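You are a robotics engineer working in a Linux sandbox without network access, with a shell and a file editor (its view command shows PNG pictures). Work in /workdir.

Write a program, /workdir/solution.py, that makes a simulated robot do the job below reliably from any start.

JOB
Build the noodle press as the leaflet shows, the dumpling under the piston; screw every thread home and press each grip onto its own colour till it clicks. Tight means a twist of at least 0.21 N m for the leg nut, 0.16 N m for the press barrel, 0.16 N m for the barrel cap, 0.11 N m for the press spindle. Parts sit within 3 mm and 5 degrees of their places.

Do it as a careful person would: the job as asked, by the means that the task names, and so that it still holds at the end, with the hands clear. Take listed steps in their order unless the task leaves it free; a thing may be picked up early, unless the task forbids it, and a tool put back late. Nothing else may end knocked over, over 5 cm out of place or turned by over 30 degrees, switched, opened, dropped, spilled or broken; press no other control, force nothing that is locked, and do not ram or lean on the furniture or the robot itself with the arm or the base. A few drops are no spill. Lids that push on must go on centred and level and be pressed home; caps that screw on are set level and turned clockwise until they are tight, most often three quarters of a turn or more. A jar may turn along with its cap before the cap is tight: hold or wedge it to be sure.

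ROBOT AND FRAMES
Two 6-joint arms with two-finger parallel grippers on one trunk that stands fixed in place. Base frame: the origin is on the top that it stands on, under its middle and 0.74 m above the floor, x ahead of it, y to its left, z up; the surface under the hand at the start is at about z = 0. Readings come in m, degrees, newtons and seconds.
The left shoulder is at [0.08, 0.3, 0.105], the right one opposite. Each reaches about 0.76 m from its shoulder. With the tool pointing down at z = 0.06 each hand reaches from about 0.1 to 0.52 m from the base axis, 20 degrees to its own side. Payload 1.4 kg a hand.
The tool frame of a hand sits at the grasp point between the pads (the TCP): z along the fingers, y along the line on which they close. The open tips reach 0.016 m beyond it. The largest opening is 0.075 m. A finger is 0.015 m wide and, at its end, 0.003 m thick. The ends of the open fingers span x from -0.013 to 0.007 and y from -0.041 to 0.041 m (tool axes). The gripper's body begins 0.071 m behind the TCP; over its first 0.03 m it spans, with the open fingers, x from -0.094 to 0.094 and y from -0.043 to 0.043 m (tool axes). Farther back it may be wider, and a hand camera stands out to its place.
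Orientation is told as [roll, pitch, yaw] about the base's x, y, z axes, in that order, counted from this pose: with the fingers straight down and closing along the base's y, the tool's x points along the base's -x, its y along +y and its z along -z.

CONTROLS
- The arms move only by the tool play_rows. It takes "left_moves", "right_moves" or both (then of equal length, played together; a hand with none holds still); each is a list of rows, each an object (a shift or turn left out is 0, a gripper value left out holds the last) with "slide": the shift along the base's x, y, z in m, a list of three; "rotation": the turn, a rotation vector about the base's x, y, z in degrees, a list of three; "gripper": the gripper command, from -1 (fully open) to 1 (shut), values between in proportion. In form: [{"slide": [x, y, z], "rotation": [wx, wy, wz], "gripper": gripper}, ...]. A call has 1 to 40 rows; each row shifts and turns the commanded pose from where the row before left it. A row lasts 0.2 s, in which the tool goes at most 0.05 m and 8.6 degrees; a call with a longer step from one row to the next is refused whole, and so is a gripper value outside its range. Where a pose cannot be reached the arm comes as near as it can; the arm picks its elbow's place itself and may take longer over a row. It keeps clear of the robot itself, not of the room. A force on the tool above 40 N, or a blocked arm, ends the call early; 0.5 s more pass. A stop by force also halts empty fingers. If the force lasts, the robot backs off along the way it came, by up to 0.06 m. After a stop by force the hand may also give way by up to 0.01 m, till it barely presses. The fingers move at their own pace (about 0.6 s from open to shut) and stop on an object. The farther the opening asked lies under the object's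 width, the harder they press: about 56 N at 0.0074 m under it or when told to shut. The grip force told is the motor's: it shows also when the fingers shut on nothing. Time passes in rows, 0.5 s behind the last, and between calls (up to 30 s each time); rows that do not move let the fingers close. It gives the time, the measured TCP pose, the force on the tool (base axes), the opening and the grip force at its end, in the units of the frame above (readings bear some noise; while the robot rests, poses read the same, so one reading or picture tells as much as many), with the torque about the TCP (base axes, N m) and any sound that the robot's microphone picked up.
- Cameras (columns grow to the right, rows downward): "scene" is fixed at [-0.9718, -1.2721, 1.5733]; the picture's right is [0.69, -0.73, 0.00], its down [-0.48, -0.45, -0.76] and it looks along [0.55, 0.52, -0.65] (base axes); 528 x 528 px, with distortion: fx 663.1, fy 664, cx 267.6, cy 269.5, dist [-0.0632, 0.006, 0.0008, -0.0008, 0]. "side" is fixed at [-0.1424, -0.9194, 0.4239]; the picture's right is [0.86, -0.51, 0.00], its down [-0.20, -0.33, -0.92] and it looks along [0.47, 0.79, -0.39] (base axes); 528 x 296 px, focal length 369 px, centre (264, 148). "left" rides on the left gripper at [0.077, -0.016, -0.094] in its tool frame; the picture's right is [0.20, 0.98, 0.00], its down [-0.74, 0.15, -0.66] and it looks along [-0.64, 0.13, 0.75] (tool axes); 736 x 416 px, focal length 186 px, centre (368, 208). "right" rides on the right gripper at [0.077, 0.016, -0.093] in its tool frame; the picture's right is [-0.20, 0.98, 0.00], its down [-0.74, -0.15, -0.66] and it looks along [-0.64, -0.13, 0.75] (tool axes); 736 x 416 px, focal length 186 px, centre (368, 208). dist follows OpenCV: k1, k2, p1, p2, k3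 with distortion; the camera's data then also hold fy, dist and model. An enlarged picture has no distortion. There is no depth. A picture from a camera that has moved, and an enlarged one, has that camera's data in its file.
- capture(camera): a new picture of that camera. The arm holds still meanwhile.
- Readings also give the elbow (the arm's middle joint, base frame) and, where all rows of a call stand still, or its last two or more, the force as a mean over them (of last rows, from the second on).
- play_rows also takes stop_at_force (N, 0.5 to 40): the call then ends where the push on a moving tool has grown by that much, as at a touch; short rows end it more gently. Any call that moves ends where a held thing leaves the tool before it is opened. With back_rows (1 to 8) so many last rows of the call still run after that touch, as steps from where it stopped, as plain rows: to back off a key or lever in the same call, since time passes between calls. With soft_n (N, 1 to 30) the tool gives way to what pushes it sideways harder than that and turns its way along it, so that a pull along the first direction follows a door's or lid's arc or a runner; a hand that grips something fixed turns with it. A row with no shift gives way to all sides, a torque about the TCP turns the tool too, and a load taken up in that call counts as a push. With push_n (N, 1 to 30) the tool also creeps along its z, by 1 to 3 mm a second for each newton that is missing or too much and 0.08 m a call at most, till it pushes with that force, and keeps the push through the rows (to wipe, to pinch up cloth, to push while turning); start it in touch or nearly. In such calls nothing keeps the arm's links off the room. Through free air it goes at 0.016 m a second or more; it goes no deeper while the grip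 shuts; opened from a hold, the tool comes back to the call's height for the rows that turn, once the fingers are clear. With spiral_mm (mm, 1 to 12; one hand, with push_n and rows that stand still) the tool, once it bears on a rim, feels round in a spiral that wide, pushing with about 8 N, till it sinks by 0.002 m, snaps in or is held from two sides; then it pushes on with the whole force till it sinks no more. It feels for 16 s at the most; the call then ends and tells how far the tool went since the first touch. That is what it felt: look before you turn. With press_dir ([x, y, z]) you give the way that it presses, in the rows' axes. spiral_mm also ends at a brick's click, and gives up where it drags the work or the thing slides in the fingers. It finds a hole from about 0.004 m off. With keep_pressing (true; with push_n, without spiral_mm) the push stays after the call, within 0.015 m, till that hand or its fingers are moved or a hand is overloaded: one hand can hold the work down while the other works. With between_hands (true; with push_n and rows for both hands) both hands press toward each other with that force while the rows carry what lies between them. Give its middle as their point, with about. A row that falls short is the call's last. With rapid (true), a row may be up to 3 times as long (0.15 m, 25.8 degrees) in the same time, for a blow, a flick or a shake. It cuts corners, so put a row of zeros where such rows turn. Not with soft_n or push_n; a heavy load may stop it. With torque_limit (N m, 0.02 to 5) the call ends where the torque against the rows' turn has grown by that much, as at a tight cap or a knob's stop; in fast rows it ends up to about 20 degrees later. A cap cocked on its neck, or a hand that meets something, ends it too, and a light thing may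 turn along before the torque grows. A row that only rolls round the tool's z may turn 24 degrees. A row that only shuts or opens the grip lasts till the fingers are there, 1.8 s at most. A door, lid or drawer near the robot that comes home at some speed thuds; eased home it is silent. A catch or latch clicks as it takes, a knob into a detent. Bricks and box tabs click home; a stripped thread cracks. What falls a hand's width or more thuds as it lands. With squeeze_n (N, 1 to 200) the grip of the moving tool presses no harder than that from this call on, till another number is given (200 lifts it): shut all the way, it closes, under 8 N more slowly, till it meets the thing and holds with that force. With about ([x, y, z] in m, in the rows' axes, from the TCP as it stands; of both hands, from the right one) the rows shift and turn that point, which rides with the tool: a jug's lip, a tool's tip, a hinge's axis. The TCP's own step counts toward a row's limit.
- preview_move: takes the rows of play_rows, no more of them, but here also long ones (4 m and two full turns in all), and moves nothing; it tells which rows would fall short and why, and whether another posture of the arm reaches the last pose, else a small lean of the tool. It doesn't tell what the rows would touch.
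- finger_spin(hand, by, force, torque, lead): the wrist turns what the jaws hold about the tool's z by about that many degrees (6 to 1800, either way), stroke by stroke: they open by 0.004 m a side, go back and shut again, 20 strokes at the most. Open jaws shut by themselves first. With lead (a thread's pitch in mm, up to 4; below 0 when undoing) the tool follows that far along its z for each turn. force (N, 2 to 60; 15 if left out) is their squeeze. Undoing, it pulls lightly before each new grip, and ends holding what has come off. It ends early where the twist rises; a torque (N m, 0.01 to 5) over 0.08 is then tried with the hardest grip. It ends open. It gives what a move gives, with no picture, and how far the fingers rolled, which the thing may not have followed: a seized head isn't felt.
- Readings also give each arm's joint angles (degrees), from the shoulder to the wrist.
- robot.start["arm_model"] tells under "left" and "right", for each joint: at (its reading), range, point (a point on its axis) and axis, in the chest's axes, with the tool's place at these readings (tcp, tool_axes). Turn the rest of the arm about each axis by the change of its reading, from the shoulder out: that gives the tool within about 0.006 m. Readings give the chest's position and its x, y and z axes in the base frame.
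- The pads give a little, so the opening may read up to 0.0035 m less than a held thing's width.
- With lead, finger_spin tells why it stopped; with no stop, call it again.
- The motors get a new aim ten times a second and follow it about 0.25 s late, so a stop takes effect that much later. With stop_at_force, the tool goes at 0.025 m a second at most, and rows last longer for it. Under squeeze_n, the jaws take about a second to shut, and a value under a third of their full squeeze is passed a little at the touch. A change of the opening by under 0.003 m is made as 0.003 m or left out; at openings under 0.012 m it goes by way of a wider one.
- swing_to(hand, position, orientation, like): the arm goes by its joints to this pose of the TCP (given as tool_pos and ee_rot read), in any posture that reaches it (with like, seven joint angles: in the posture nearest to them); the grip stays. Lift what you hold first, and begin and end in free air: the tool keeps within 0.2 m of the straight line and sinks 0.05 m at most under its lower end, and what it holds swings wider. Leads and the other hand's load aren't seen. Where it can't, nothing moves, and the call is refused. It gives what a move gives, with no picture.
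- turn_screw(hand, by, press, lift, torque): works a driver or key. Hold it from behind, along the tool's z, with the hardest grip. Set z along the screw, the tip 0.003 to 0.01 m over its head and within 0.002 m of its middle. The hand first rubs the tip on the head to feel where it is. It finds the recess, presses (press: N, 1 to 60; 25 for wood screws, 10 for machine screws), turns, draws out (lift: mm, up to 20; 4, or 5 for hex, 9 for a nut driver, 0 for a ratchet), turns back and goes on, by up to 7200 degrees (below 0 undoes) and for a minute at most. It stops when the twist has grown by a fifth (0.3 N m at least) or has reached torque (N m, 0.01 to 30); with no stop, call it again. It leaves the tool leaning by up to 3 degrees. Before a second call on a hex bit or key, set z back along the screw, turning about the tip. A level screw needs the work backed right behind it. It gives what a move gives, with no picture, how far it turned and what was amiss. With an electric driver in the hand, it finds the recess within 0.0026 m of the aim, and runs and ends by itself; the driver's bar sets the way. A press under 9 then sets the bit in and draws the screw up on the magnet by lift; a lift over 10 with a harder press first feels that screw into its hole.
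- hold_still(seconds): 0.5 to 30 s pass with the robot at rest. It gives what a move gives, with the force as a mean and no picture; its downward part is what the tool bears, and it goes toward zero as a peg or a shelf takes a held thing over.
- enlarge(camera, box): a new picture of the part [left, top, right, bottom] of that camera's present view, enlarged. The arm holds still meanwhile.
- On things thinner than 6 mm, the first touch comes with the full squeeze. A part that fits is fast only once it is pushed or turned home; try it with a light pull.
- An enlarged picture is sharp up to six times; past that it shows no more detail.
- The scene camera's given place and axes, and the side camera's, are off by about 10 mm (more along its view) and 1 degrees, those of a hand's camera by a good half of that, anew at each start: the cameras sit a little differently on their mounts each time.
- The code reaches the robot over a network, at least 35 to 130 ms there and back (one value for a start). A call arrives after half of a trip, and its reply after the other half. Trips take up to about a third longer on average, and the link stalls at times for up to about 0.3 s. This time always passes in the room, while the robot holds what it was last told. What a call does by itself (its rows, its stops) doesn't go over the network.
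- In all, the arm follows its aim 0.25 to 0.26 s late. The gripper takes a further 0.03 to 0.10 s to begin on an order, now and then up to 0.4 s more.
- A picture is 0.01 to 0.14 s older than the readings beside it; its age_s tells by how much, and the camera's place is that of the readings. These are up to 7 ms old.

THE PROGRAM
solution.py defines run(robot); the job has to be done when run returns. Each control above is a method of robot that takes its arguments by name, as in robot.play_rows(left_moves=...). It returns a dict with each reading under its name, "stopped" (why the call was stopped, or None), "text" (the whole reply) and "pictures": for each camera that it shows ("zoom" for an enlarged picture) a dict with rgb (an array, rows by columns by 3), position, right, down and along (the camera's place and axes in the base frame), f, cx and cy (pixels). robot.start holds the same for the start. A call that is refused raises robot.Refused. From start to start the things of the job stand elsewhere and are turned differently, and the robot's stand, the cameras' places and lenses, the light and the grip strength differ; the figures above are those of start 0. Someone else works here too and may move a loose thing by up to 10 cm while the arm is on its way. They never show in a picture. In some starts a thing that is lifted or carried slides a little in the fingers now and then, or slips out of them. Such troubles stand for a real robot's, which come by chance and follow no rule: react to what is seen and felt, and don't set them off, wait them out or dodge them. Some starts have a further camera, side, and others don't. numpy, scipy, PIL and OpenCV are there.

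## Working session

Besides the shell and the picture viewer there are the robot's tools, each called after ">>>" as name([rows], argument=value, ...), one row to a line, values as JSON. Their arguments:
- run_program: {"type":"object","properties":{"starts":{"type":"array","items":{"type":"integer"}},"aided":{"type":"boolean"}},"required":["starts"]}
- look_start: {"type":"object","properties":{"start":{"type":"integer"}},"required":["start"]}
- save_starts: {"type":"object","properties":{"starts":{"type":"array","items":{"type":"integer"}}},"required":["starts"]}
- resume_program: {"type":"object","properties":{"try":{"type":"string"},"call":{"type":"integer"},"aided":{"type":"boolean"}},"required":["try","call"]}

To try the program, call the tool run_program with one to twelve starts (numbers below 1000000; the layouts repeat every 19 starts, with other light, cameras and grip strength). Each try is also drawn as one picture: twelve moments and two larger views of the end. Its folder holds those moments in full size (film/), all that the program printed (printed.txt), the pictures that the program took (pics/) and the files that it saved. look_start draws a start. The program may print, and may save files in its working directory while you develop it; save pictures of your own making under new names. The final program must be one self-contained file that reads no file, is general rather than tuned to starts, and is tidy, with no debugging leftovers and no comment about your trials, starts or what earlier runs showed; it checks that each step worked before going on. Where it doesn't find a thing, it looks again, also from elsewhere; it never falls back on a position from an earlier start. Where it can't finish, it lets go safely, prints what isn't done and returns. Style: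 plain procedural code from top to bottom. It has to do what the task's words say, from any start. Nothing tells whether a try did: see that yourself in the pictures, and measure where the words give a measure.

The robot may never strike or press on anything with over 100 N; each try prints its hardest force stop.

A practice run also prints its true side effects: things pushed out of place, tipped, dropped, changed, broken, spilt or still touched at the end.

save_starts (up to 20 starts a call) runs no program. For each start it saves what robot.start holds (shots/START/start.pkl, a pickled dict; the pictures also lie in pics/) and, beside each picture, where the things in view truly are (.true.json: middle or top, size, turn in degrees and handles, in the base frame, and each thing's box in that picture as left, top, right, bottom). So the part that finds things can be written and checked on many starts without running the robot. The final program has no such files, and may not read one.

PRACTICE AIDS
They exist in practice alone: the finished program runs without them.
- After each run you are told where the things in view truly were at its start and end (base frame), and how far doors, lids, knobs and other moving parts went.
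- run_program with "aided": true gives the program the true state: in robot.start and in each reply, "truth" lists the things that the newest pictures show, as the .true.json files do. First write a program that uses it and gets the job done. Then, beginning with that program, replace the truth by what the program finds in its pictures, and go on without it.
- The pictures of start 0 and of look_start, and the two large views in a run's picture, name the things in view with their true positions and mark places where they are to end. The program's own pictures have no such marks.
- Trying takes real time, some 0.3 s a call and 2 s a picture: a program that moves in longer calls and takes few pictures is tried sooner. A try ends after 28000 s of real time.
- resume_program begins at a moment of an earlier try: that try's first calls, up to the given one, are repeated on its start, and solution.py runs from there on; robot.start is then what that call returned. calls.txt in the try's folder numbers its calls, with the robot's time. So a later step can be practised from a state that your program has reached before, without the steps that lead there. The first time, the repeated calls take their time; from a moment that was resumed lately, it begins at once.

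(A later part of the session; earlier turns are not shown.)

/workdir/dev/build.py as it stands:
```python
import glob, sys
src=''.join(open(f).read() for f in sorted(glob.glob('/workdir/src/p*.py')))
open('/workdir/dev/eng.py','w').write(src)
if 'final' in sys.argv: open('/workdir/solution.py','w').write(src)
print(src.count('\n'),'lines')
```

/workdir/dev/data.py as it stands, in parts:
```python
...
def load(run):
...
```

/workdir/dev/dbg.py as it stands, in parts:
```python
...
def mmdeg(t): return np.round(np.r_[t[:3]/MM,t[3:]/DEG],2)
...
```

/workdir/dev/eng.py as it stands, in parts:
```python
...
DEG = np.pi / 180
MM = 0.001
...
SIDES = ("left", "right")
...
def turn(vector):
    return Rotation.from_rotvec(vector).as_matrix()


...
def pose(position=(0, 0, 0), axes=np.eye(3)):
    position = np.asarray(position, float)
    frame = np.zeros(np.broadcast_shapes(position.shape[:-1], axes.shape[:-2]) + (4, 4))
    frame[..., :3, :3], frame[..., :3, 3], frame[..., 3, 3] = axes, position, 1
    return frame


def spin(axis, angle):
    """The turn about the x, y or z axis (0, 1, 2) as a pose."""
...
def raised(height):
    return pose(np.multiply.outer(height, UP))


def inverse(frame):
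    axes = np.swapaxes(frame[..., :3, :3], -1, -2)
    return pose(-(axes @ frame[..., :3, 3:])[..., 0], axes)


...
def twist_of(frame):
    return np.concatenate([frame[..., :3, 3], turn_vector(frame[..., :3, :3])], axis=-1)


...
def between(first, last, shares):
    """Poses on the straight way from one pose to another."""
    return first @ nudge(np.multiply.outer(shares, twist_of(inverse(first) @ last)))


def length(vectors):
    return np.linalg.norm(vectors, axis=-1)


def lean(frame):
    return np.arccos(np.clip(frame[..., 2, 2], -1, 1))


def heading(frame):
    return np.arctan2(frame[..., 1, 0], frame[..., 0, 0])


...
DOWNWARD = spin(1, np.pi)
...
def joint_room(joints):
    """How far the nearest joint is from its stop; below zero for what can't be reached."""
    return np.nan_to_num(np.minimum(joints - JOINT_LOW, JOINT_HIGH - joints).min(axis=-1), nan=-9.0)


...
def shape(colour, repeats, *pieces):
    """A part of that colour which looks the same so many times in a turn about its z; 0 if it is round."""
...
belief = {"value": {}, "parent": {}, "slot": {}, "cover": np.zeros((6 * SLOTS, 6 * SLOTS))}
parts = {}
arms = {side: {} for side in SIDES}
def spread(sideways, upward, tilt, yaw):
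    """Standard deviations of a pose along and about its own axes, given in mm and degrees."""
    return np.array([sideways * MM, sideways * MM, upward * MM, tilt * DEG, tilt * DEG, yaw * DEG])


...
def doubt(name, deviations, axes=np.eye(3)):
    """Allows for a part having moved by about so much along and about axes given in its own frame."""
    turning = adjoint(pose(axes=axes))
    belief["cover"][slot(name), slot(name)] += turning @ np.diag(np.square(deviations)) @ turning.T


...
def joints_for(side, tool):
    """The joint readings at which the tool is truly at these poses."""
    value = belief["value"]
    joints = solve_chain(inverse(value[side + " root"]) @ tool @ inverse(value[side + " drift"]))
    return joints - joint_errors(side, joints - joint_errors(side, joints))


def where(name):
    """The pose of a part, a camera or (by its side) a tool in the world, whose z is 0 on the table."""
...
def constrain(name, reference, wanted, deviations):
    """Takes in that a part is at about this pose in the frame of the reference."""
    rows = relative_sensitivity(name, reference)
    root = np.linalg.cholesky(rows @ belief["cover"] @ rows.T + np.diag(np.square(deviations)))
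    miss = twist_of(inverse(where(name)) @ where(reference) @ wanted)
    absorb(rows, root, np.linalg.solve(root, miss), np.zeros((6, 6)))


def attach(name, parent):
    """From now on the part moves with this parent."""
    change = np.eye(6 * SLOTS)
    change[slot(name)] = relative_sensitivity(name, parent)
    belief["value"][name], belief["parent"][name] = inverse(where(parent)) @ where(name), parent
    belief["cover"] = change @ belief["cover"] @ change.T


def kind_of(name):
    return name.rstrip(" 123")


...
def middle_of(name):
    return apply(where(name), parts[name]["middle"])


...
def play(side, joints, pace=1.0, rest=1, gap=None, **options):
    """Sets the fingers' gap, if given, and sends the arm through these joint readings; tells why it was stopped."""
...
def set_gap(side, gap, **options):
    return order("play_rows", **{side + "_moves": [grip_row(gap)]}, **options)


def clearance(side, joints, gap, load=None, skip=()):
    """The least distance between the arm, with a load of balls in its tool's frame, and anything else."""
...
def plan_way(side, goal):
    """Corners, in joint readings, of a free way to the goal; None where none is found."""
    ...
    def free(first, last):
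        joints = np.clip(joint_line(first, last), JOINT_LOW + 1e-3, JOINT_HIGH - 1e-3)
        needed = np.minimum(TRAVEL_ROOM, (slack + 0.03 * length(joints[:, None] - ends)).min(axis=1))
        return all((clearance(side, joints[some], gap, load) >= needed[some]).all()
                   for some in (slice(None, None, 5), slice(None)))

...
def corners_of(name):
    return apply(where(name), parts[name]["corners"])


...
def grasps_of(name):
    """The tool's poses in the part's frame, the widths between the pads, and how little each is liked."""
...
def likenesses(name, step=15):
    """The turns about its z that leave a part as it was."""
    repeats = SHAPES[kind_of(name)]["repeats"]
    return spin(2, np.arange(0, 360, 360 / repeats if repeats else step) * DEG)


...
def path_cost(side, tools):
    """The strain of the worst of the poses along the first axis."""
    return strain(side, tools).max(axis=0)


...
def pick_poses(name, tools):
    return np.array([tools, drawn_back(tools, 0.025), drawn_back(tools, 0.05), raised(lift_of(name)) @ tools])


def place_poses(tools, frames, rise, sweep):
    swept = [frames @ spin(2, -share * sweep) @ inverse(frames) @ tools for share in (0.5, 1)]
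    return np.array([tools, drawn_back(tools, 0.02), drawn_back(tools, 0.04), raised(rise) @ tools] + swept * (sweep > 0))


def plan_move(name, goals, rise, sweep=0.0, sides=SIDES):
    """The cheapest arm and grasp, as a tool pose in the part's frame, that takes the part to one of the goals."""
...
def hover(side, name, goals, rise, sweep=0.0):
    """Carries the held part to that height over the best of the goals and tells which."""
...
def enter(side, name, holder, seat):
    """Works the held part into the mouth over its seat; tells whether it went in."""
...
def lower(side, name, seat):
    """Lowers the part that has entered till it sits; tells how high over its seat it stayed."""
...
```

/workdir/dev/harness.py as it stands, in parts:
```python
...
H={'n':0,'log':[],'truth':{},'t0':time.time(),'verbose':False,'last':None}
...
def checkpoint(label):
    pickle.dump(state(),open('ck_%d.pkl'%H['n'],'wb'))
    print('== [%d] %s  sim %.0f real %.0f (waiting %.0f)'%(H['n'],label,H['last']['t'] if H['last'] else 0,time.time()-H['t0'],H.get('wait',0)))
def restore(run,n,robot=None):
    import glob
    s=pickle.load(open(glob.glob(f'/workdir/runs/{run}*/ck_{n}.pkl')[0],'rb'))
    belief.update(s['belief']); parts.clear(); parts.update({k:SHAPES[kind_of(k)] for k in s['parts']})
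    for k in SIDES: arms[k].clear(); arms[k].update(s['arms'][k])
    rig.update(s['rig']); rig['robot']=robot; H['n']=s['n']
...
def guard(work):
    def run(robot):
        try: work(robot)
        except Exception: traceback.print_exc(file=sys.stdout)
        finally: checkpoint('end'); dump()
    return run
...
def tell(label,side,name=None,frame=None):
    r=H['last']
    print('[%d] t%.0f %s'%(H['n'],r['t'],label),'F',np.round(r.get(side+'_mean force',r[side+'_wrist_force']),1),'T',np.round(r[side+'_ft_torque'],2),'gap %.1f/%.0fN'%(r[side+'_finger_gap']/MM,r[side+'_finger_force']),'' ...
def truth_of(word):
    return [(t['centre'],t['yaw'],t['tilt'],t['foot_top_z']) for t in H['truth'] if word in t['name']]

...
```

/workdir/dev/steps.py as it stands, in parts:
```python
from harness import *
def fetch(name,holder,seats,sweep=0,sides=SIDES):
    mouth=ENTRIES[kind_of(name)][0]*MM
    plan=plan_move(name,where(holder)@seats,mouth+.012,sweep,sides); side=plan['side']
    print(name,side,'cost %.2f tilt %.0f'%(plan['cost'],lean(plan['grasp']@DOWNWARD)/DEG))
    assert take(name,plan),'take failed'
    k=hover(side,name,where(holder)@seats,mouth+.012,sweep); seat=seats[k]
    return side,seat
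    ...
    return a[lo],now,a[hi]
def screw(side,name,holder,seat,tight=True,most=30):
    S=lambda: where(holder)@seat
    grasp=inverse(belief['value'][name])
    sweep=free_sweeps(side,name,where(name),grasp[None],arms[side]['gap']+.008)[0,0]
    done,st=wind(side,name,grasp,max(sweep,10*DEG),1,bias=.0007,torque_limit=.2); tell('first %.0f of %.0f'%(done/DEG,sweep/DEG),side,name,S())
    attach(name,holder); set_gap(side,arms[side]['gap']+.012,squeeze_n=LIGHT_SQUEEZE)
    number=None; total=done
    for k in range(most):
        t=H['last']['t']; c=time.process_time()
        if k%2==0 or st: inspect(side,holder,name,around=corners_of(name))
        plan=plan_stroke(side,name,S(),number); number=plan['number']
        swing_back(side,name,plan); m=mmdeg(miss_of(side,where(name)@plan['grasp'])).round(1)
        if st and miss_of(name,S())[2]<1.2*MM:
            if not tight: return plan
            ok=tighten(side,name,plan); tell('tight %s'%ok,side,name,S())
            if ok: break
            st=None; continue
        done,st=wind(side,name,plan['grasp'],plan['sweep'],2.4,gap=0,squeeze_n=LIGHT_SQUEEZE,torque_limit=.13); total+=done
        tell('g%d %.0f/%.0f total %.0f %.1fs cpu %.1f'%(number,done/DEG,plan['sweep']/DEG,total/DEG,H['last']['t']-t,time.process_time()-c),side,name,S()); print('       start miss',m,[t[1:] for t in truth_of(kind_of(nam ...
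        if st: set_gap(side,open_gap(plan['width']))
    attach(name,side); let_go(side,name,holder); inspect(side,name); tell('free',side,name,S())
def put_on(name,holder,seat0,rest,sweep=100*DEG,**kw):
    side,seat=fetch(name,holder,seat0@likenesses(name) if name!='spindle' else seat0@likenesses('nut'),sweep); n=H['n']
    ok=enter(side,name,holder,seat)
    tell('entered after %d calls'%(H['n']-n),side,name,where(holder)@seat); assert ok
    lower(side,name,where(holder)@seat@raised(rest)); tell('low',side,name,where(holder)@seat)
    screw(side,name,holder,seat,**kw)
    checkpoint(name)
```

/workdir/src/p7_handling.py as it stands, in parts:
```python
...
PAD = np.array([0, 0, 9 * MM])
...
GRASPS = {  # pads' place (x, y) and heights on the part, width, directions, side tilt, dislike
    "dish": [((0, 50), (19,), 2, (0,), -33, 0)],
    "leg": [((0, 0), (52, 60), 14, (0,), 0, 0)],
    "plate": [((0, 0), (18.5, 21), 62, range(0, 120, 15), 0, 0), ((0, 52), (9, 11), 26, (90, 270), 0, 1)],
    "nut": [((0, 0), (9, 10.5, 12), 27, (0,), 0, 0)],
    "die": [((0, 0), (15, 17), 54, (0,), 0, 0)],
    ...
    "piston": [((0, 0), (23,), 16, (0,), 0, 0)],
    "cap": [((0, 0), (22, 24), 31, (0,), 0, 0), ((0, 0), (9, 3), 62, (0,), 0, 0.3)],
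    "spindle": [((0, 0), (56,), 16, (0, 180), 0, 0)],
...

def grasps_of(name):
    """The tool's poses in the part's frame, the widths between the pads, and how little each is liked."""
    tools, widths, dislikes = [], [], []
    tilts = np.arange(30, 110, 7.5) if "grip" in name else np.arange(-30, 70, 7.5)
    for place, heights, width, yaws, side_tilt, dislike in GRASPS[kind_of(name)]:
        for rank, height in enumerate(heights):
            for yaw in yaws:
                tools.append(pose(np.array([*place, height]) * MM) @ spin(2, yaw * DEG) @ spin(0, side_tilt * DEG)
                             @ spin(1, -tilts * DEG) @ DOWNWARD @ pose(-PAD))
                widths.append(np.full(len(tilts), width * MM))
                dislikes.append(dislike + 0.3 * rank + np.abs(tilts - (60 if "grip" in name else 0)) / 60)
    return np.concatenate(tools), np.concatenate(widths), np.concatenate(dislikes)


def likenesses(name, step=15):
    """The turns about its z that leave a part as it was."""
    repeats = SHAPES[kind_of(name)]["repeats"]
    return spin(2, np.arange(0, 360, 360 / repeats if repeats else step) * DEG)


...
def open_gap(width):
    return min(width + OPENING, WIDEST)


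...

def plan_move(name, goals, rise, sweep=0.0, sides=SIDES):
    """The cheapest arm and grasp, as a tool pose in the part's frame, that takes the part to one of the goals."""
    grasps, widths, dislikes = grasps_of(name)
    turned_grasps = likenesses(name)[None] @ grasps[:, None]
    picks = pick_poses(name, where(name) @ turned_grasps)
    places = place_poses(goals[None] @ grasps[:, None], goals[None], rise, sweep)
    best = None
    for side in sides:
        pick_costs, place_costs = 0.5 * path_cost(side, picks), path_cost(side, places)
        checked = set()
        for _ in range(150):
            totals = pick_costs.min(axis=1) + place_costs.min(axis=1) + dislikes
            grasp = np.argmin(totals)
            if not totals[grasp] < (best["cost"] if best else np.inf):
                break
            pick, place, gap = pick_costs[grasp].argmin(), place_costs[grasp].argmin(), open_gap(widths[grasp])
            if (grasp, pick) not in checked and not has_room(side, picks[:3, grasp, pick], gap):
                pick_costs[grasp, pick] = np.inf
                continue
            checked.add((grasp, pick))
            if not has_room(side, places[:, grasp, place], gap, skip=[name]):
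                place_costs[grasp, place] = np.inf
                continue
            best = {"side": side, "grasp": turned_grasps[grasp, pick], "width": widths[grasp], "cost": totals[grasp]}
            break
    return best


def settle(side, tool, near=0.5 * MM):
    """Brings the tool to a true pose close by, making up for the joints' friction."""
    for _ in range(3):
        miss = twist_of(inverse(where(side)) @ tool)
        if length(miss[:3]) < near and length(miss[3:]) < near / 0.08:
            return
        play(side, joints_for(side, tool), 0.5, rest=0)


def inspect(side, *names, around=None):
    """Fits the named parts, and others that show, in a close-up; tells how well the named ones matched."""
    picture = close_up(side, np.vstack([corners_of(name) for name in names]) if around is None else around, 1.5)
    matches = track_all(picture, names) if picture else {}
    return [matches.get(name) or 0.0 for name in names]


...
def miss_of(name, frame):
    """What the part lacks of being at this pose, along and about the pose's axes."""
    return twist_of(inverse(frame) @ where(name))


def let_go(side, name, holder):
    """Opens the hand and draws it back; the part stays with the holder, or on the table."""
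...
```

>>> resume_program(try="021_start0", call=301, aided=true)

```text
start 0: the program ran to its end; ended at 371 s after 17 calls; force stops 0; side effects: np nut0 is still touched; picture: runs/027_start0/film.png
truly, at the start (base frame, m): press base middle [0.271, -0.11, 0.018], turned -90.0 degrees; noodle dish middle [0.197, 0.315, 0.014], turned 89.0 degrees; press leg middle [0.377, -0.289, 0.054], turned -90.0 degrees; press leg middle [0.377, -0.339, 0.054], turned -90.0 degrees; press leg middle [0.377, -0.389, 0.054], turned -90.0 degrees; press top plate middle [0.161, 0.113, 0.009], turned -107.0 degrees; noodle die middle [0.176, -0.401, 0.008], turned -166.0 degrees; rice dumpling middle [0.484, 0.149, 0.02], turned 95.0 degrees; press piston middle [0.246, -0.279, 0.015], turned -157.0 degrees; leg nut middle [0.416, -0.161, 0.007], turned 70.0 degrees; leg nut middle [0.004, -0.213, 0.007], turned 132.0 degrees; leg nut middle [0.032, -0.11, 0.007], turned -141.0 degrees; press barrel middle [0.343, 0.299, 0.039], turned 100.0 degrees; barrel cap middle [0.2, -0.536, 0.014], turned -172.0 degrees; press spindle middle [0.377, -0.449, 0.046], turned 0.0 degrees; red spindle grip middle [0.272, -0.39, 0.011], turned -85.0 degrees
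truly, at the end (base frame, m): press base middle [0.271, -0.11, 0.018], turned -90.0 degrees; noodle dish middle [0.272, -0.111, 0.028], turned 84.0 degrees; press leg middle [0.231, -0.179, 0.062], turned -30.0 degrees; press leg middle [0.351, -0.109, 0.062], turned -90.0 degrees; press leg middle [0.23, -0.04, 0.062], turned -60.0 degrees; press top plate middle [0.29, -0.109, 0.093], turned -90.0 degrees; noodle die middle [0.176, -0.401, 0.008], turned -166.0 degrees; rice dumpling middle [0.484, 0.149, 0.02], turned 95.0 degrees; press piston middle [0.246, -0.279, 0.015], turned -157.0 degrees; leg nut middle [0.421, -0.158, 0.025], turned 70.0 degrees; leg nut middle [0.004, -0.213, 0.007], turned 132.0 degrees; leg nut middle [0.032, -0.11, 0.007], turned -141.0 degrees; press barrel middle [0.343, 0.299, 0.039], turned 100.0 degrees; barrel cap middle [0.2, -0.536, 0.014], turned -172.0 degrees; press spindle middle [0.378, -0.449, 0.046], turned -1.0 degrees; red spindle grip middle [0.272, -0.39, 0.011], turned -85.0 degrees
nut 1 right cost 0.76 tilt 0
Traceback (most recent call last):
  File "/workdir/dev/harness.py", line 50, in run
    try: work(robot)
         ~~~~^^^^^^^
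  File "solution.py", line 5, in work
    for k in '123': put_on('nut '+k,'leg '+k,raised(.0804),.007)
                    ~~~~~~^^^^^^^^^^^^^^^^^^^^^^^^^^^^^^^^^^^^^^
  File "/workdir/dev/steps.py", line 86, in put_on
    ok=enter(side,name,holder,seat)
  File "/workdir/dev/eng.py", line 1567, in enter
    look_at_fit(side, name, holder, seat)
    ~~~~~~~~~~~^^^^^^^^^^^^^^^^^^^^^^^^^^
  File "/workdir/dev/eng.py", line 1582, in look_at_fit
    around = np.vstack([corners_of(name), apply(where(holder) @ seat, parts[name]["corners"])])
ValueError: all the input arrays must have same number of dimensions, but the array at index 0 has 2 dimension(s) and the array at index 1 has 4 dimension(s)
== [318] end  sim 371 real 16 (waiting 14)
```

```bash
cd /workdir && tail -4 runs/027_start0/calls.txt && cat > /tmp/d.py <<'E'
import sys; sys.path.insert(0,'/workdir/dev')
from steps import *
restore('027',318)
name='nut 1'; side='right'; goals=where('leg 1')@raised(.0804)@likenesses(name)
tools = goals @ inverse(belief["value"][name])
places = place_poses(tools, goals, .0276, 100*DEG)
costs = path_cost(side, places); print(costs.round(2))
for i in np.argsort(costs)[:6]:
    print(i, clearance(side,joints_for(side,places[:,i]),arms[side]['gap']+.008)/MM)
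print(mmdeg(twist_of(belief['value'][name])))
i=np.argmin(costs); print(plan_way(side,joints_for(side,places[3,i])))
L=pickle.load(open('/workdir/runs/027_start0/log.pkl','rb'))
for n,c,kw,d in L[-4:]: print(n,c,len(kw.get('right_moves',[])),d.get('stopped'),d.get('right_tool_pos'))
E
python /tmp/d.py
```

```text
315 369.1 s play_rows
316 369.2 s enlarge
317 370.8 s play_rows
318 370.9 s enlarge
[0.72 0.87 1.06 1.31 1.62  inf  inf  inf  inf  inf  inf  inf  inf  inf  inf  inf  inf  inf  inf 1.31 0.9  0.68 0.54 0.61]
22 [ 4.073 15.092 29.535 19.807  0.035 -0.144]
23 [ 2.617 15.092 29.535 19.846  0.119 -0.112]
21 [ 2.234 15.093 29.536 19.761 -0.052 -0.163]
0 [ 0.111 15.091 29.535 19.875  1.317 -0.068]
1 [-0.007 15.091 29.535 19.893  3.672 -0.017]
20 [ 0.167 15.094 29.536 19.711 -0.098 -0.167]
[   0.91    0.5    16.77   48.1  -172.23   -0.32]
[array([ 0.38 ,  0.666, -0.276, -0.391,  0.004,  0.058]), array([ 0.365,  0.235, -0.132, -0.35 , -0.066,  0.181]), array([ 0.676, -0.07 ,  0.275, -0.196,  0.005,  0.383])]
315 play_rows 1 None [0.417, -0.1598, 0.016]
316 enlarge 0 None None
317 play_rows 4 None [0.4218, -0.1574, 0.0347]
318 enlarge 0 None None
```

```bash
cd /workdir && python - <<'E'
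p='/workdir/dev/steps.py'; s=open(p).read()
s=s.replace('''def fetch(name,holder,seats,sweep=0,sides=SIDES):
    mouth=ENTRIES[kind_of(name)][0]*MM
    plan=plan_move(name,where(holder)@seats,mouth+.012,sweep,sides)''','''def fetch(name,holder,seats,sweep=0,sides=SIDES,rest=0):
    mouth=ENTRIES[kind_of(name)][0]*MM-rest
    plan=plan_move(name,where(holder)@seats@raised(rest),mouth+.012,sweep,sides)''')
s=s.replace("k=hover(side,name,where(holder)@seats,mouth","k=hover(side,name,where(holder)@seats@raised(rest),mouth")
s=s.replace("likenesses('nut'),sweep)","likenesses('nut'),sweep,rest=rest-.001)")
open(p,'w').write(s)
E
```

```text
(no output)
```

>>> resume_program(try="021_start0", call=301, aided=true)

```text
start 0: the program ran to its end; ended at 518 s after 81 calls; force stops 0; side effects: none; picture: runs/028_start0/film.png
truly, at the start (base frame, m): press base middle [0.271, -0.11, 0.018], turned -90.0 degrees; noodle dish middle [0.197, 0.315, 0.014], turned 89.0 degrees; press leg middle [0.377, -0.289, 0.054], turned -90.0 degrees; press leg middle [0.377, -0.339, 0.054], turned -90.0 degrees; press leg middle [0.377, -0.389, 0.054], turned -90.0 degrees; press top plate middle [0.161, 0.113, 0.009], turned -107.0 degrees; noodle die middle [0.176, -0.401, 0.008], turned -166.0 degrees; rice dumpling middle [0.484, 0.149, 0.02], turned 95.0 degrees; press piston middle [0.246, -0.279, 0.015], turned -157.0 degrees; leg nut middle [0.416, -0.161, 0.007], turned 70.0 degrees; leg nut middle [0.004, -0.213, 0.007], turned 132.0 degrees; leg nut middle [0.032, -0.11, 0.007], turned -141.0 degrees; press barrel middle [0.343, 0.299, 0.039], turned 100.0 degrees; barrel cap middle [0.2, -0.536, 0.014], turned -172.0 degrees; press spindle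 middle [0.377, -0.449, 0.046], turned 0.0 degrees; red spindle grip middle [0.272, -0.39, 0.011], turned -85.0 degrees
truly, at the end (base frame, m): press base middle [0.271, -0.11, 0.018], turned -90.0 degrees; noodle dish middle [0.272, -0.111, 0.028], turned 84.0 degrees; press leg middle [0.232, -0.179, 0.062], turned -31.0 degrees; press leg middle [0.351, -0.109, 0.062], turned -90.0 degrees; press leg middle [0.23, -0.04, 0.062], turned -60.0 degrees; press top plate middle [0.291, -0.11, 0.093], turned -90.0 degrees; noodle die middle [0.176, -0.401, 0.008], turned -166.0 degrees; rice dumpling middle [0.484, 0.149, 0.02], turned 95.0 degrees; press piston middle [0.246, -0.279, 0.015], turned -157.0 degrees; leg nut middle [0.232, -0.179, 0.101], turned 117.0 degrees; leg nut middle [0.004, -0.213, 0.007], turned 132.0 degrees; leg nut middle [0.032, -0.11, 0.007], turned -141.0 degrees; press barrel middle [0.343, 0.299, 0.039], turned 100.0 degrees; barrel cap middle [0.2, -0.536, 0.014], turned -172.0 degrees; press spindle middle [0.378, -0.449, 0.046], turned -1.0 degrees; red spindle grip middle [0.272, -0.39, 0.011], turned -85.0 degrees
. ]
       start miss [-0.9  1.5 -0.2 -0.7 -0.4  4.2] [(155.0, 3, [0.095, 0.11])]
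[362] t482 g17 101/105 total 1927 6.5s cpu 0.0 F [1.3 0.6 1.1] T [ 0.09 -0.06  0.07] gap 25.7/16N [   0.4   -0.3    1.7   -0.2    1.  -122.9]
       start miss [-0.3  3.   0.1 -0.9 -0.4  3.5] [(63.0, 3, [0.094, 0.11])]
[365] t488 g17 77/80 total 2003 6.3s cpu 0.3 F [ 1.3  2.5 -0.1] T [0.01 0.02 0.1 ] gap 25.7/16N [  0.4  -0.3   1.4   1.   -0.6 160.4]
       start miss [-0.3  0.1  0.7 -1.1 -0.7  4. ] [(-4.0, 2, [0.095, 0.111])]
[367] t494 g17 77/80 total 2080 5.8s cpu 0.0 F [ 0.3  1.1 -0.1] T [ 0.15 -0.01  0.03] gap 27.0/17N [ 0.4 -0.3  1.2  0.9  0.1 83.3]
       start miss [ 0.1  1.2  0.5 -0.9 -0.7  2.6] [(-79.0, 2, [0.094, 0.11])]
[370] t501 g17 126/130 total 2206 7.0s cpu 0.3 F [0.1 0.5 0.6] T [ 0.25 -0.06  0.11] gap 25.7/17N [  0.4  -0.2   0.3   0.2   0.7 -41.6]
       start miss [ 0.1  2.4  0.3 -0.9 -0.7  3.8] [(170.0, 1, [0.095, 0.11])]
   [372] stopped in row 5 (right hand): the torque grew by the amount asked; the commanded pose is now the measured one
[372] t507 g17 50/125 total 2256 5.9s cpu 0.0 F [-0.2 -0.3 -1. ] T [-0.06  0.01 -0.15] gap 27.2/18N [  0.4  -0.2   0.1  -0.2   0.8 -91.9]
       start miss [-1.2  0.   1.4 -1.2 -0.7  4.2] [(127.0, 0, [0.095, 0.109])]
[379] t515 tight True F [-3.2 -3.8  0.1] T [0.19 0.06 0.56] gap 26.0/56N [   0.3   -0.2   -0.6   -0.1    0.9 -103.1]
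[382] t518 free F [-1.9 -2.2 -2.7] T [ 0.02 -0.02  0.03] gap 38.1/0N [   0.2   -0.1   -0.8   -0.     0.8 -101.9]
== [382] nut 1  sim 518 real 207 (waiting 200)
Traceback (most recent call last):
  File "/workdir/dev/harness.py", line 50, in run
    try: work(robot)
         ~~~~^^^^^^^
  File "solution.py", line 5, in work
    for k in '123': put_on('nut '+k,'leg '+k,raised(.0804),.007)
                    ~~~~~~^^^^^^^^^^^^^^^^^^^^^^^^^^^^^^^^^^^^^^
  File "/workdir/dev/steps.py", line 85, in put_on
    side,seat=fetch(name,holder,seat0@likenesses(name) if name!='spindle' else seat0@likenesses('nut'),sweep,rest=rest-.001); n=H['n']
              ~~~~~^^^^^^^^^^^^^^^^^^^^^^^^^^^^^^^^^^^^^^^^^^^^^^^^^^^^^^^^^^^^^^^^^^^^^^^^^^^^^^^^^^^^^^^^^^^^^^^^^^^^^^^^^
  File "/workdir/dev/steps.py", line 4, in fetch
    plan=plan_move(name,where(holder)@seats@raised(rest),mouth+.012,sweep,sides); side=plan['side']
                                                                                       ~~~~^^^^^^^^
TypeError: 'NoneType' object is not subscriptable
== [382] end  sim 518 real 208 (waiting 200)
```

```bash
cd /workdir && cut -c1-170 runs/028_start0/printed.txt | head -32; cat > /tmp/d.py <<'E'
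import sys; sys.path.insert(0,'/workdir/dev')
from steps import *
restore('028',382)
name='nut 2'; print(where(name)[:3,3], where('nut 3')[:3,3])
grasps, widths, dislikes = grasps_of(name)
tg = likenesses(name)[None] @ grasps[:, None]
picks = pick_poses(name, where(name) @ tg)
for side in SIDES:
    c=path_cost(side,picks); print(side,c.min(axis=1).round(1))
    for g in np.argsort(c.min(axis=1))[:5]:
        k=c[g].argmin(); print(g,k,clearance(side,joints_for(side,picks[:3,g,k]),.041)/MM, joints_for(side,picks[0,g,k])/DEG)
E
python /tmp/d.py
```

```text
nut 1 right cost 0.69 tilt 8
[328] t384 entered after 7 calls F [1.5 0.7 0.5] T [-0.03 -0.06 -0.06] gap 26.2/56N [ 2.  -1.4 11.9  0.  -0.7  0.1]
[330] t386 low F [ 1.8 -0.1 10.5] T [-0.03  0.05  0.  ] gap 26.2/56N [ 0.1 -0.2  7.2  0.3 -0.5  0.2]
[331] t391 first 153 of 155 F [-0.7 -1.3 15.4] T [-0.1   0.05  0.01] gap 26.0/56N [  -1.     0.2    6.3    0.2    0.2 -152.6]
[335] t403 g17 246/250 total 399 9.8s cpu 0.9 F [ 1.8  0.8 -0.7] T [ 0.   -0.03  0.07] gap 27.4/17N [ -2.5   0.1   5.3  -0.5   0.4 -39.9]
       start miss [-2.   0.9  4.8 -0.6 -1.   3.6] [(95.0, 1, [0.104, 0.118])]
[337] t412 g17 247/250 total 646 9.7s cpu 0.0 F [ 0.9 -1.2  3.8] T [-0.03 -0.03  0.03] gap 26.2/17N [-2.5  0.1  4.4  0.1  0.7 73.6]
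       start miss [-0.2  0.  -1.2 -0.9  0.1  3.7] [(-149.0, 0, [0.099, 0.113])]
[340] t422 g17 250/255 total 895 9.9s cpu 0.2 F [0.7 0.1 0. ] T [ 0.01 -0.01  0.04] gap 26.5/16N [  -2.     0.2    4.    -1.    -0.7 -176.2]
       start miss [-0.3  1.9  1.6 -0.7 -0.2  3.6] [(-30.0, 0, [0.099, 0.113])]
[342] t431 g17 244/250 total 1140 8.8s cpu 0.0 F [ 1.3 -1.4  0.4] T [ 0.02 -0.05  0.02] gap 27.2/16N [ -2.    0.2   3.2  -0.8   0.4 -60.6]
       start miss [-0.5  0.2 -0.4 -0.6  0.1  5.4] [(95.0, 1, [0.097, 0.112])]
[345] t439 g17 131/135 total 1270 7.5s cpu 0.3 F [1.3 0.4 0.4] T [0.1  0.02 0.02] gap 27.0/16N [ -2.    0.5   2.2   1.2   0.5 168.8]
       start miss [-0.3  1.6  0.1 -1.2  0.3  5. ] [(-30.0, 2, [0.097, 0.112])]
[347] t446 g17 130/135 total 1401 6.8s cpu 0.0 F [1.6 0.2 3.5] T [ 0.12 -0.05  0.04] gap 25.3/16N [-2.1  0.4  1.7  0.   0.9 38.3]
       start miss [-0.4  2.  -0.7 -1.1 -0.2  4.2] [(-151.0, 2, [0.096, 0.111])]
[350] t452 g17 66/70 total 1467 6.5s cpu 0.4 F [-0.5 -0.7 -2.7] T [0.07 0.01 0.05] gap 25.5/16N [ -0.1   0.3   2.2   0.7   0.7 -28.7]
       start miss [-0.2  0.6  1.3 -0.9 -0.8  4.4] [(145.0, 2, [0.097, 0.112])]
[352] t457 g17 62/65 total 1528 5.2s cpu 0.0 F [-3.3 -2.5  0.9] T [0.06 0.03 0.04] gap 27.0/16N [ -0.1   0.3   2.    0.3   1.  -90.2]
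       start miss [-0.7  3.2 -0.6 -0.8 -0.2  3.8] [(86.0, 1, [0.096, 0.111])]
[355] t463 g17 101/105 total 1629 5.9s cpu 0.3 F [ 2.2  0.4 -0.3] T [0.07 0.01 0.08] gap 27.0/17N [  0.4  -0.3   2.1   1.1  -0.8 170.4]
       start miss [-0.   0.3  0.2 -0.3 -0.5  3.5] [(-12.0, 2, [0.096, 0.111])]
[357] t469 g17 101/105 total 1729 6.2s cpu 0.0 F [2.2 0.9 2.5] T [ 0.1  -0.08  0.07] gap 26.4/16N [ 0.4 -0.3  1.8  1.   0.2 69.7]
       start miss [-1.   2.3  0.2 -1.  -0.4  4.5] [(-111.0, 2, [0.095, 0.111])]
[360] t476 g17 96/100 total 1826 6.3s cpu 0.3 F [ 1.7  1.8 -0.5] T [ 0.2  -0.01  0.07] gap 25.3/17N [  0.4  -0.3   2.1   0.6   0.6 -22. ]
       start miss [-0.9  1.5 -0.2 -0.7 -0.4  4.2] [(155.0, 3, [0.095, 0.11])]
[362] t482 g17 101/105 total 1927 6.5s cpu 0.0 F [1.3 0.6 1.1] T [ 0.09 -0.06  0.07] gap 25.7/16N [   0.4   -0.3    1.7   -0.2    1.  -122.9]
       start miss [-0.3  3.   0.1 -0.9 -0.4  3.5] [(63.0, 3, [0.094, 0.11])]
[365] t488 g17 77/80 total 2003 6.3s cpu 0.3 F [ 1.3  2.5 -0.1] T [0.01 0.02 0.1 ] gap 25.7/16N [  0.4  -0.3   1.4   1.   -0.6 160.4]
       start miss [-0.3  0.1  0.7 -1.1 -0.7  4. ] [(-4.0, 2, [0.095, 0.111])]
[367] t494 g17 77/80 total 2080 5.8s cpu 0.0 F [ 0.3  1.1 -0.1] T [ 0.15 -0.01  0.03] gap 27.0/17N [ 0.4 -0.3  1.2  0.9  0.1 83.3]
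       start miss [ 0.1  1.2  0.5 -0.9 -0.7  2.6] [(-79.0, 2, [0.094, 0.11])]
[-0.005 -0.208 -0.   ] [ 0.021 -0.104 -0.   ]
left [2.8 2.8 2.9 inf inf inf 1.9 1.8 1.7 1.7 1.7 1.7 1.7 1.7 2.8 2.8 2.9 inf inf inf inf 1.8 1.7 1.7 1.7 1.7 1.7 1.7 2.8 2.8 2.9 inf inf inf inf 1.8 1.7 1.7 1.7 1.7 1.7 1.7]
41 18 [-41.777 -39.868 -38.335] [ -99.909   25.224   35.837 -132.655    7.828    5.054]
27 18 [-43.277 -41.161 -38.335] [ -99.911   25.483   35.907 -132.983    7.831    5.055]
13 18 [-44.777 -41.547 -38.335] [ -99.914   25.743   35.975 -133.31     7.833    5.056]
40 18 [-29.794 -39.761 -37.544] [ -99.438   24.199   29.075 -117.362    6.692    6.099]
26 18 [-30.171 -39.761 -37.544] [ -99.441   24.415   29.177 -117.68     6.694    6.101]
right [0.3 0.3 0.2 0.1 0.1 0.1 0.1 0.2 0.3 inf inf inf inf inf 0.3 0.3 0.2 0.2 0.1 0.1 0.1 0.2 0.3 inf inf inf inf inf 0.4 0.3 0.2 0.2 0.1 0.1 0.1 0.2 0.2 inf inf inf inf inf]
5 8 [-56.904 -37.668 -36.923] [121.581 -35.733  62.612 -34.137  -0.115  -1.501]
19 8 [-56.198 -36.346 -36.686] [121.574 -35.849  62.304 -33.714  -0.114  -1.494]
6 8 [-50.885 -39.611 -44.191] [121.846 -46.846  66.179 -34.096  -0.347  -1.798]
20 8 [-50.015 -38.817 -44.337] [121.838 -46.902  65.85  -33.71   -0.344  -1.79 ]
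33 8 [-55.402 -35.012 -36.366] [121.568 -35.96   61.996 -33.295  -0.113  -1.488]
```

```bash
cd /workdir && cat > /tmp/d.py <<'E'
import sys; sys.path.insert(0,'/workdir/dev')
from steps import *
restore('028',382)
for name in ('nut 2','nut 3'):
  grasps, widths, dislikes = grasps_of(name)
  tg = likenesses(name)[None] @ grasps[:, None]
  picks = pick_poses(name, where(name) @ tg)
  for side in SIDES:
    t=time.time()
    c=path_cost(side,picks); cl=clearance(side,joints_for(side,picks[:3]),.041).min(axis=0); cl2=clearance(side,joints_for(side,picks[:3]),.041,skip=['pole']).min(axis=0)
    ok=(cl>.0007)&(c<9); print(name,side,(c<9).sum(),ok.sum(),((cl2>.0007)&(c<9)).sum(),'%.1fs'%(time.time()-t), cl[c<9].max() if (c<9).any() else '')
    for g,k in np.argwhere(ok)[:8]: print('   ',g,k,c[g,k].round(2),cl[g,k].round(4),joints_for(side,picks[0,g,k])/DEG)
E
python /tmp/d.py; cat /tmp/lay.py | head -20
```

```text
nut 2 left 224 0 4 0.6s -0.008386167084528162
nut 2 right 314 24 24 0.3s 0.004461603131105479
    2 3 0.32 0.001 [ 87.213 -17.181  58.867 -29.39   10.115 -40.956]
    2 4 0.27 0.001 [ 93.857 -13.201  56.146 -29.434   8.371 -32.665]
    3 3 0.35 0.0007 [ 93.199 -25.266  60.732 -29.515   5.727 -47.753]
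    3 4 0.27 0.0015 [ 98.41  -21.709  58.759 -30.304   4.773 -37.963]
    4 12 0.93 0.0012 [138.178 -30.48   61.209 -30.475  -0.058  41.963]
    14 2 0.37 0.002 [ 70.44   -5.002  58.422 -28.25   18.863 -36.039]
    14 3 0.35 0.002 [ 79.268  -0.116  53.995 -27.066  16.29  -30.141]
    15 2 0.38 0.0022 [ 74.874 -14.007  60.229 -28.547  15.697 -42.28 ]
nut 3 left 483 27 301 1.1s 0.004465094532237842
    2 0 0.88 0.001 [-82.632  34.666  -4.435 -32.761 -18.118  82.822]
    2 1 1.14 0.001 [-82.663  28.725   5.093 -40.359 -18.078  98.434]
    2 23 0.91 0.001 [-83.387  40.856 -14.814 -24.821 -17.188  68.091]
    3 0 0.88 0.0015 [-85.574  33.169  -4.469 -32.618 -10.687  85.992]
    3 1 1.18 0.0015 [-85.728  28.895   2.317 -37.098 -10.56  101.301]
    3 22 0.84 0.0015 [-87.026  41.932 -19.151 -23.173  -9.51   57.208]
    3 23 0.8 0.0015 [-86.04   37.581 -11.738 -27.903 -10.311  71.318]
    16 0 0.88 0.0025 [-82.629  34.568  -4.631 -32.466 -18.118  82.819]
nut 3 right 495 213 361 0.5s 0.004996951413970795
    2 0 0.48 0.001 [ 72.24   -6.613  50.669 -38.422  14.496 -72.416]
    2 1 0.37 0.001 [ 74.785  -1.05   45.619 -35.955  13.174 -59.637]
    2 2 0.29 0.001 [ 78.132   3.541  40.968 -33.472  11.383 -47.835]
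    2 11 0.28 0.001 [117.243   3.049  41.009 -33.28  -10.945  46.069]
    2 12 0.39 0.001 [120.554  -1.623  45.659 -35.714 -12.806  57.84 ]
    2 13 0.57 0.001 [123.045  -7.251  50.703 -38.136 -14.203  70.597]
    2 14 0.78 0.001 [124.32  -13.858  55.864 -40.308 -14.942  84.725]
    2 15 0.99 0.001 [123.783 -21.385  60.804 -42.036 -14.716 100.759]
import json,glob,pickle
import numpy as np
from PIL import Image, ImageDraw
for s in range(19):
    th={}
    for f in glob.glob(f'shots/{s}/pics/*.true.json'):
        for t in json.load(open(f))['things']:
            th[(t['name'],tuple(t['centre']))]=t
    st=pickle.load(open(f'shots/{s}/start.pkl','rb'))
    print('---',s,list(st['pictures']),st['left_tool_pos'],st['right_tool_pos'], st['pictures']['scene']['position'], st['pictures']['scene']['f'], st['pictures']['scene']['rgb'].shape, st['pictures']['left']['f'])
    for k in sorted(th):
        t=th[k]; print('  ',t['name'],t['centre'],t['size'],t['yaw'],t['tilt'],{a:b for a,b in t.items() if a not in('name','centre','size','yaw','tilt','box','foot_top_z')} or '')
```

View /workdir/start0/pics/000_scene.png

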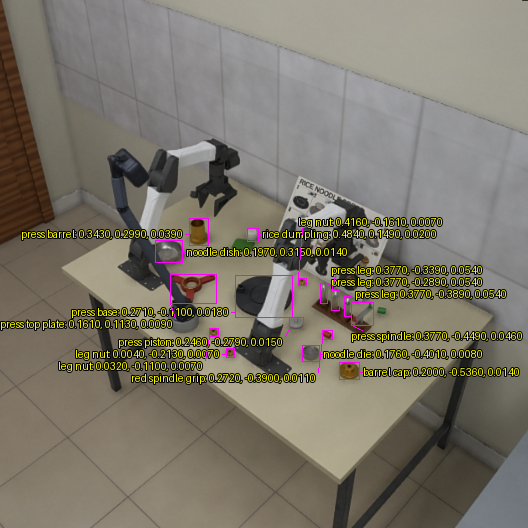

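```bash
cd /workdir && python - <<'E'
import pickle
L=pickle.load(open('/workdir/runs/028_start0/log.pkl','rb')); t=None
for n,c,kw,d in L[:50]:
    if 't' in d: print(n,c,len(kw.get('right_moves',kw.get('left_moves',[]))),'G' if 'gripper' in str(kw) else '', '%.1f'%(d['t']-t if t else 0),end=' | '); t=d['t']
    else: print(n,c,end=' | ')
E
```

```text
302 play_rows 1 G 0.0 | 303 play_rows 4  1.6 | 304 play_rows 3  1.2 | 305 play_rows 3  1.2 | 306 capture | 307 enlarge | 308 play_rows 3  1.8 | 309 play_rows 4  1.4 | 310 enlarge | 311 play_rows 5  1.8 | 312 play_rows 1  0.8 | 313 play_rows 1  0.8 | 314 play_rows 1  0.8 | 315 play_rows 1 G 1.0 | 316 enlarge | 317 play_rows 4  1.6 | 318 enlarge | 319 play_rows 5  2.2 | 320 play_rows 5  1.8 | 321 play_rows 5  1.6 | 322 enlarge | 323 play_rows 4  1.8 | 324 play_rows 2  1.0 | 325 play_rows 1  0.8 | 326 play_rows 1  0.8 | 327 play_rows 3  1.2 | 328 play_rows 7  2.0 | 329 play_rows 3  1.2 | 330 play_rows 1  0.7 | 331 play_rows 20  4.6 | 332 play_rows 1 G 2.3 | 333 enlarge | 334 play_rows 15 G 4.6 | 335 play_rows 15 G 5.2 | 336 play_rows 15 G 3.8 | 337 play_rows 15 G 5.9 | 338 enlarge | 339 play_rows 15 G 4.9 | 340 play_rows 15 G 5.0 | 341 play_rows 15 G 3.8 | 342 play_rows 15 G 5.0 | 343 enlarge | 344 play_rows 12 G 3.3 | 345 play_rows 9 G 4.2 | 346 play_rows 9 G 2.6 | 347 play_rows 9 G 4.2 | 348 enlarge | 349 play_rows 9 G 3.1 | 350 play_rows 6 G 3.4 | 351 play_rows 6 G 1.8 | 
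```

```bash
cd /workdir && python - <<'E'
p='/workdir/src/p7_handling.py'; s=open(p).read()
old=s[s.index('def grasps_of'):s.index('def likenesses')]
new='''def grasps_of(entries, liked_tilt=0):
    """The tool's poses in the part's frame, the widths between the pads, and how little each is liked."""
    tools, widths, dislikes = [], [], []
    tilts = np.arange(-30, 70, 7.5) + liked_tilt
    for place, heights, width, yaws, side_tilt, dislike in entries:
        for rank, height in enumerate(heights):
            for yaw in yaws:
                tools.append(pose(np.array([*place, height]) * MM) @ spin(2, yaw * DEG) @ spin(0, side_tilt * DEG)
                             @ spin(1, -tilts * DEG) @ DOWNWARD @ pose(-PAD))
                widths.append(np.full(len(tilts), width * MM))
                dislikes.append(dislike + 0.3 * rank + np.abs(tilts - liked_tilt) / 60)
    return np.concatenate(tools), np.concatenate(widths), np.concatenate(dislikes)


'''
s=s.replace(old,new)
old=s[s.index('def plan_move'):s.index('def settle')]
new='''def crowding(side, paths, gap, skip=()):
    """What each path (the poses along the first axis) costs for lack of room; infinite where the arm would touch."""
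    room = clearance(side, joints_for(side, paths), gap, skip=skip)
    return np.where(room.min(axis=0) > 0.7 * MM, np.exp(-room.min(axis=0) / (1.5 * MM)) + np.exp(-room[2] / (8 * MM)), np.inf)


def plan_move(name, goals, rise, sweep=0.0, sides=SIDES):
    """The cheapest arm and grasp, as a tool pose in the part's frame, that takes the part to one of the goals."""
    grasps, widths, dislikes = grasps_of(GRASPS[kind_of(name)], 60 if "grip" in name else 0)
    turned_grasps = likenesses(name)[None] @ grasps[:, None]
    picks = pick_poses(name, where(name) @ turned_grasps)
    places = place_poses(goals[None] @ grasps[:, None], goals[None], rise, sweep)
    best = {"cost": np.inf}
    for side in sides:
        pick_costs, place_costs = 0.5 * path_cost(side, picks), path_cost(side, places)
        bounds = pick_costs.min(axis=1) + place_costs.min(axis=1) + dislikes
        for number in np.argsort(bounds):
            if not bounds[number] < best["cost"] - 0.3:
                break
            gap, ways = open_gap(widths[number]), np.argsort(place_costs[number])[:12]
            pick_costs[number] += crowding(side, picks[:3, number], gap)
            if pick_costs[number].min() == np.inf:
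                continue
            place_cost = (place_costs[number, ways] + crowding(side, places[:, number, ways], gap, [name])).min()
            cost = pick_costs[number].min() + place_cost + dislikes[number]
            if cost < best["cost"]:
                grasp = turned_grasps[number, pick_costs[number].argmin()]
                best = {"side": side, "grasp": grasp, "width": widths[number], "cost": cost}
    return best if best["cost"] < np.inf else None


'''
s=s.replace(old,new)
s=s.replace('"nut": [((0, 0), (9, 10.5, 12)','"nut": [((0, 0), (10.5, 12)')
s=s.replace(''', ((0, 0), (9, 3), 62, (0,), 0, 0.3)],''',''', ((0, 0), (10,), 62, (0,), 0, 0.3)],''')
open(p,'w').write(s)
E
cat > src/p9_screwing.py <<'E'


# ---------------------------------------------------------------- screwing

THREADS = {  # pitch in mm, the twist in N m that has to be read for the thread to be surely tight, grasps for turning
    "nut": (1.25, 0.5, [((0, 0), (12,), 27, (0,), 0, 0)]),
    "barrel": (3, 0.42, [((0, 0), (36,), 55, (0,), 0, 0)]),
    "cap": (3, 0.42, [((0, 0), (3,), 62, (0,), 0, 0)]),
    "spindle": (3, 0.3, [((0, 0), (56,), 16.5, (0, 180), tilt, abs(tilt) / 30) for tilt in (-20, -10, 0, 10, 20)]),
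}
STROKE_STEP = 5 * DEG
LIGHT_SQUEEZE = 20


def pitch_of(name):
    """How far the part sinks as it is turned by one radian."""
    return THREADS[kind_of(name)][0] * MM / (2 * np.pi)


def sweeps_of(free):
    """How far clockwise a stroke can go from each step of a full turn, given at which steps the hand is free."""
    sweeps, count = np.zeros(free.shape), free.shape[-1]
    for index in range(2 * count - 1, -1, -1):
        sweeps[..., index % count] = free[..., index % count] * (sweeps[..., (index + 1) % count] + STROKE_STEP)
    return sweeps - STROKE_STEP


def joints_round(side, name, grasps):
    return joints_for(side, where(name) @ spin(2, -np.arange(0, 2 * np.pi, STROKE_STEP)) @ grasps[..., None, :, :])


def free_sweeps(side, name, grasp, gap):
    joints = joints_round(side, name, grasp)
    return sweeps_of((joint_room(joints) > 4 * DEG) & (clearance(side, joints, gap, skip=[name]) > 0))


def plan_stroke(side, name):
    """The grasp, in the part's frame, from which the hand can turn the part farthest."""
    grasps, widths, dislikes = grasps_of(THREADS[kind_of(name)][2])
    starts = slice(1 if parts[name]["repeats"] else None)
    bounds = sweeps_of(joint_room(joints_round(side, name, grasps)) > 4 * DEG)[:, starts].max(axis=1) - 0.3 * dislikes
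    best = {"worth": -np.inf}
    for number in np.argsort(-bounds)[:12]:
        if bounds[number] > best["worth"]:
            sweeps = free_sweeps(side, name, grasps[number], open_gap(widths[number]))[starts]
            plan = {"grasp": spin(2, -sweeps.argmax() * STROKE_STEP) @ grasps[number], "width": widths[number],
                    "sweep": sweeps.max(), "worth": sweeps.max() - 0.3 * dislikes[number]}
            best = max(best, plan, key=lambda one: one["worth"])
    return best


def wind(side, name, angle, pace, **options):
    """Turns the part clockwise along its thread; tells how far it went and why it was stopped, if it was."""
    frame, tool, joints = where(name), where(side), arms[side]["joints"]
    angles = np.linspace(0, angle, 3 + int(abs(angle) / STROKE_STEP))[1:]
    tools = frame @ raised(-angles * pitch_of(name)) @ spin(2, -angles) @ inverse(frame) @ tool
    stopped = play(side, joints_for(side, tools), pace, rest=0, **options)
    rough = (joints - arms[side]["joints"])[[0, 5]].sum()
    done = rough - heading(spin(2, rough) @ where(side) @ inverse(tool))
    if belief["parent"][name] != side:
        belief["value"][name] = belief["value"][name] @ raised(-done * pitch_of(name)) @ spin(2, -done)
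        doubt(name, spread(0.05, 0.3, 0.1, 4))
    return done, stopped


def swing_back(side, name, plan):
    """Opens the hand and takes it round the part to the stroke's start."""
    here = inverse(where(name)) @ where(side)
    angle = heading(plan["grasp"] @ inverse(here)) % (2 * np.pi)
    angle -= 2 * np.pi * (angle > 300 * DEG)
    shares = np.linspace(0, 1, 3 + int(abs(angle) / STROKE_STEP))[1:]
    tools = where(name) @ spin(2, shares * angle) @ between(here, spin(2, -angle) @ plan["grasp"], shares)
    stopped = play(side, joints_for(side, tools), 2.4, rest=0, gap=open_gap(plan["width"]))
    miss = miss_of(side, where(name) @ plan["grasp"])
    if abs(miss[2]) > 1.5 * MM or length(miss[:2]) > 3 * MM:
        settle(side, where(name) @ plan["grasp"], 1.5 * MM)
    return stopped


def tighten(side, name, plan):
    """Turns the seated part on in small steps, with the hardest grip; tells whether the twist was reached."""
    set_gap(side, 0, squeeze_n=200)
    turned_by = 0.0
    while turned_by < min(plan["sweep"], 50 * DEG):
        done, stopped = wind(side, name, 5 * DEG, 0.3)
        turned_by += max(done, 2 * DEG)
        if stopped or arms[side]["twist"] > THREADS[kind_of(name)][1]:
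            return not stopped
    return False


def note_coaxial(name, holder, seat):
    """Takes in that the part is on its seat's axis, at whatever height and turn."""
    here = inverse(where(holder) @ seat) @ where(name)
    constrain(name, holder, seat @ raised(here[2, 3]) @ spin(2, heading(here)), spread(0.3, 100, 0.5, 100))
E
python - <<'E'
p='/workdir/dev/steps.py'; s=open(p).read()
s=s[:s.index('def screw(')]+'''def screw(side,name,holder,seat,tight=True,most=30):
    S=lambda: where(holder)@seat
    grasp=inverse(belief['value'][name])
    sweep=free_sweeps(side,name,grasp,arms[side]['gap']+.008)[0]
    done,st=wind(side,name,max(sweep,10*DEG),1,torque_limit=.2); tell('first %.0f of %.0f'%(done/DEG,sweep/DEG),side,name,S())
    attach(name,holder); set_gap(side,arms[side]['gap']+.012)
    doubt(name,spread(1,1,1,2)); doubt('base',spread(.4,0,0,.2))
    if 'leg' in holder: doubt(holder,spread(.1,.1,.5,1))
    note_coaxial(name,holder,seat)
    total=done
    for k in range(most):
        t=H['last']['t']; c=time.process_time()
        if k%2==0 or st: inspect(side,holder,name,around=corners_of(name))
        plan=plan_stroke(side,name)
        swing_back(side,name,plan); m=mmdeg(miss_of(side,where(name)@plan['grasp'])).round(1)
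        if st and miss_of(name,S())[2]<2.5*MM or st and not tight:
            if not tight: return plan
            ok=tighten(side,name,plan); tell('tight %s'%ok,side,name,S())
            if ok: break
            st=None; continue
        done,st=wind(side,name,plan['sweep'],2.4,gap=0,squeeze_n=LIGHT_SQUEEZE,torque_limit=.13); total+=done
        r=H['last']
        print('[%d] tilt%.0f %.0f/%.0f sum %.0f %.1fs F'%(H['n'],lean(plan['grasp']@DOWNWARD)/DEG,done/DEG,plan['sweep']/DEG,total/DEG,r['t']-t),r[side+'_wrist_force'],r[side+'_ft_torque'][2],mmdeg(miss_of(name,S()))[:3].round(1),'hand',m[:3],[(t[1],t[2],t[3][0]) for t in truth_of(kind_of(name)) if length(t[0]-middle_of(name))<.04])
        if st: set_gap(side,open_gap(plan['width']))
    else: return
    attach(name,side); let_go(side,name,holder); inspect(side,name); tell('free',side,name,S())
def put_on(name,holder,seat0,rest,sweep=100*DEG,**kw):
    side,seat=fetch(name,holder,seat0@likenesses('nut'),sweep,rest=rest-.001); n=H['n']
    ok=enter(side,name,holder,seat)
    tell('entered after %d calls'%(H['n']-n),side,name,where(holder)@seat); assert ok
    lower(side,name,where(holder)@seat@raised(rest)); tell('low',side,name,where(holder)@seat)
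    screw(side,name,holder,seat,**kw)
    checkpoint(name)
'''
open(p,'w').write(s)
E
cat > solution.py <<'E'
import sys; sys.path.insert(0,'/workdir/dev')
from steps import *
def work(robot):
    restore('028',382,robot); H['show']=0
    for k in '23': put_on('nut '+k,'leg '+k,raised(.0804),.007)
run=guard(work)
E
python dev/build.py; cat > /tmp/d.py <<'E'
import sys; sys.path.insert(0,'/workdir/dev')
from steps import *
restore('028',382)
for k in '23':
    t=time.time(); p=plan_move('nut '+k,where('leg '+k)@raised(.0864)@likenesses('nut'),.02,100*DEG); print(p['side'],p['cost'],time.time()-t)
t=time.time();print(plan_stroke('right','nut 1'),time.time()-t)
E
python /tmp/d.py
```

```text
1692 linesTraceback (most recent call last):
  File "/tmp/d.py", line 5, in <module>
    t=time.time(); p=plan_move('nut '+k,where('leg '+k)@raised(.0864)@likenesses('nut'),.02,100*DEG); print(p['side'],p['cost'],time.time()-t)
                                                                                                            ~^^^^^^^^
TypeError: 'NoneType' object is not subscriptable
```

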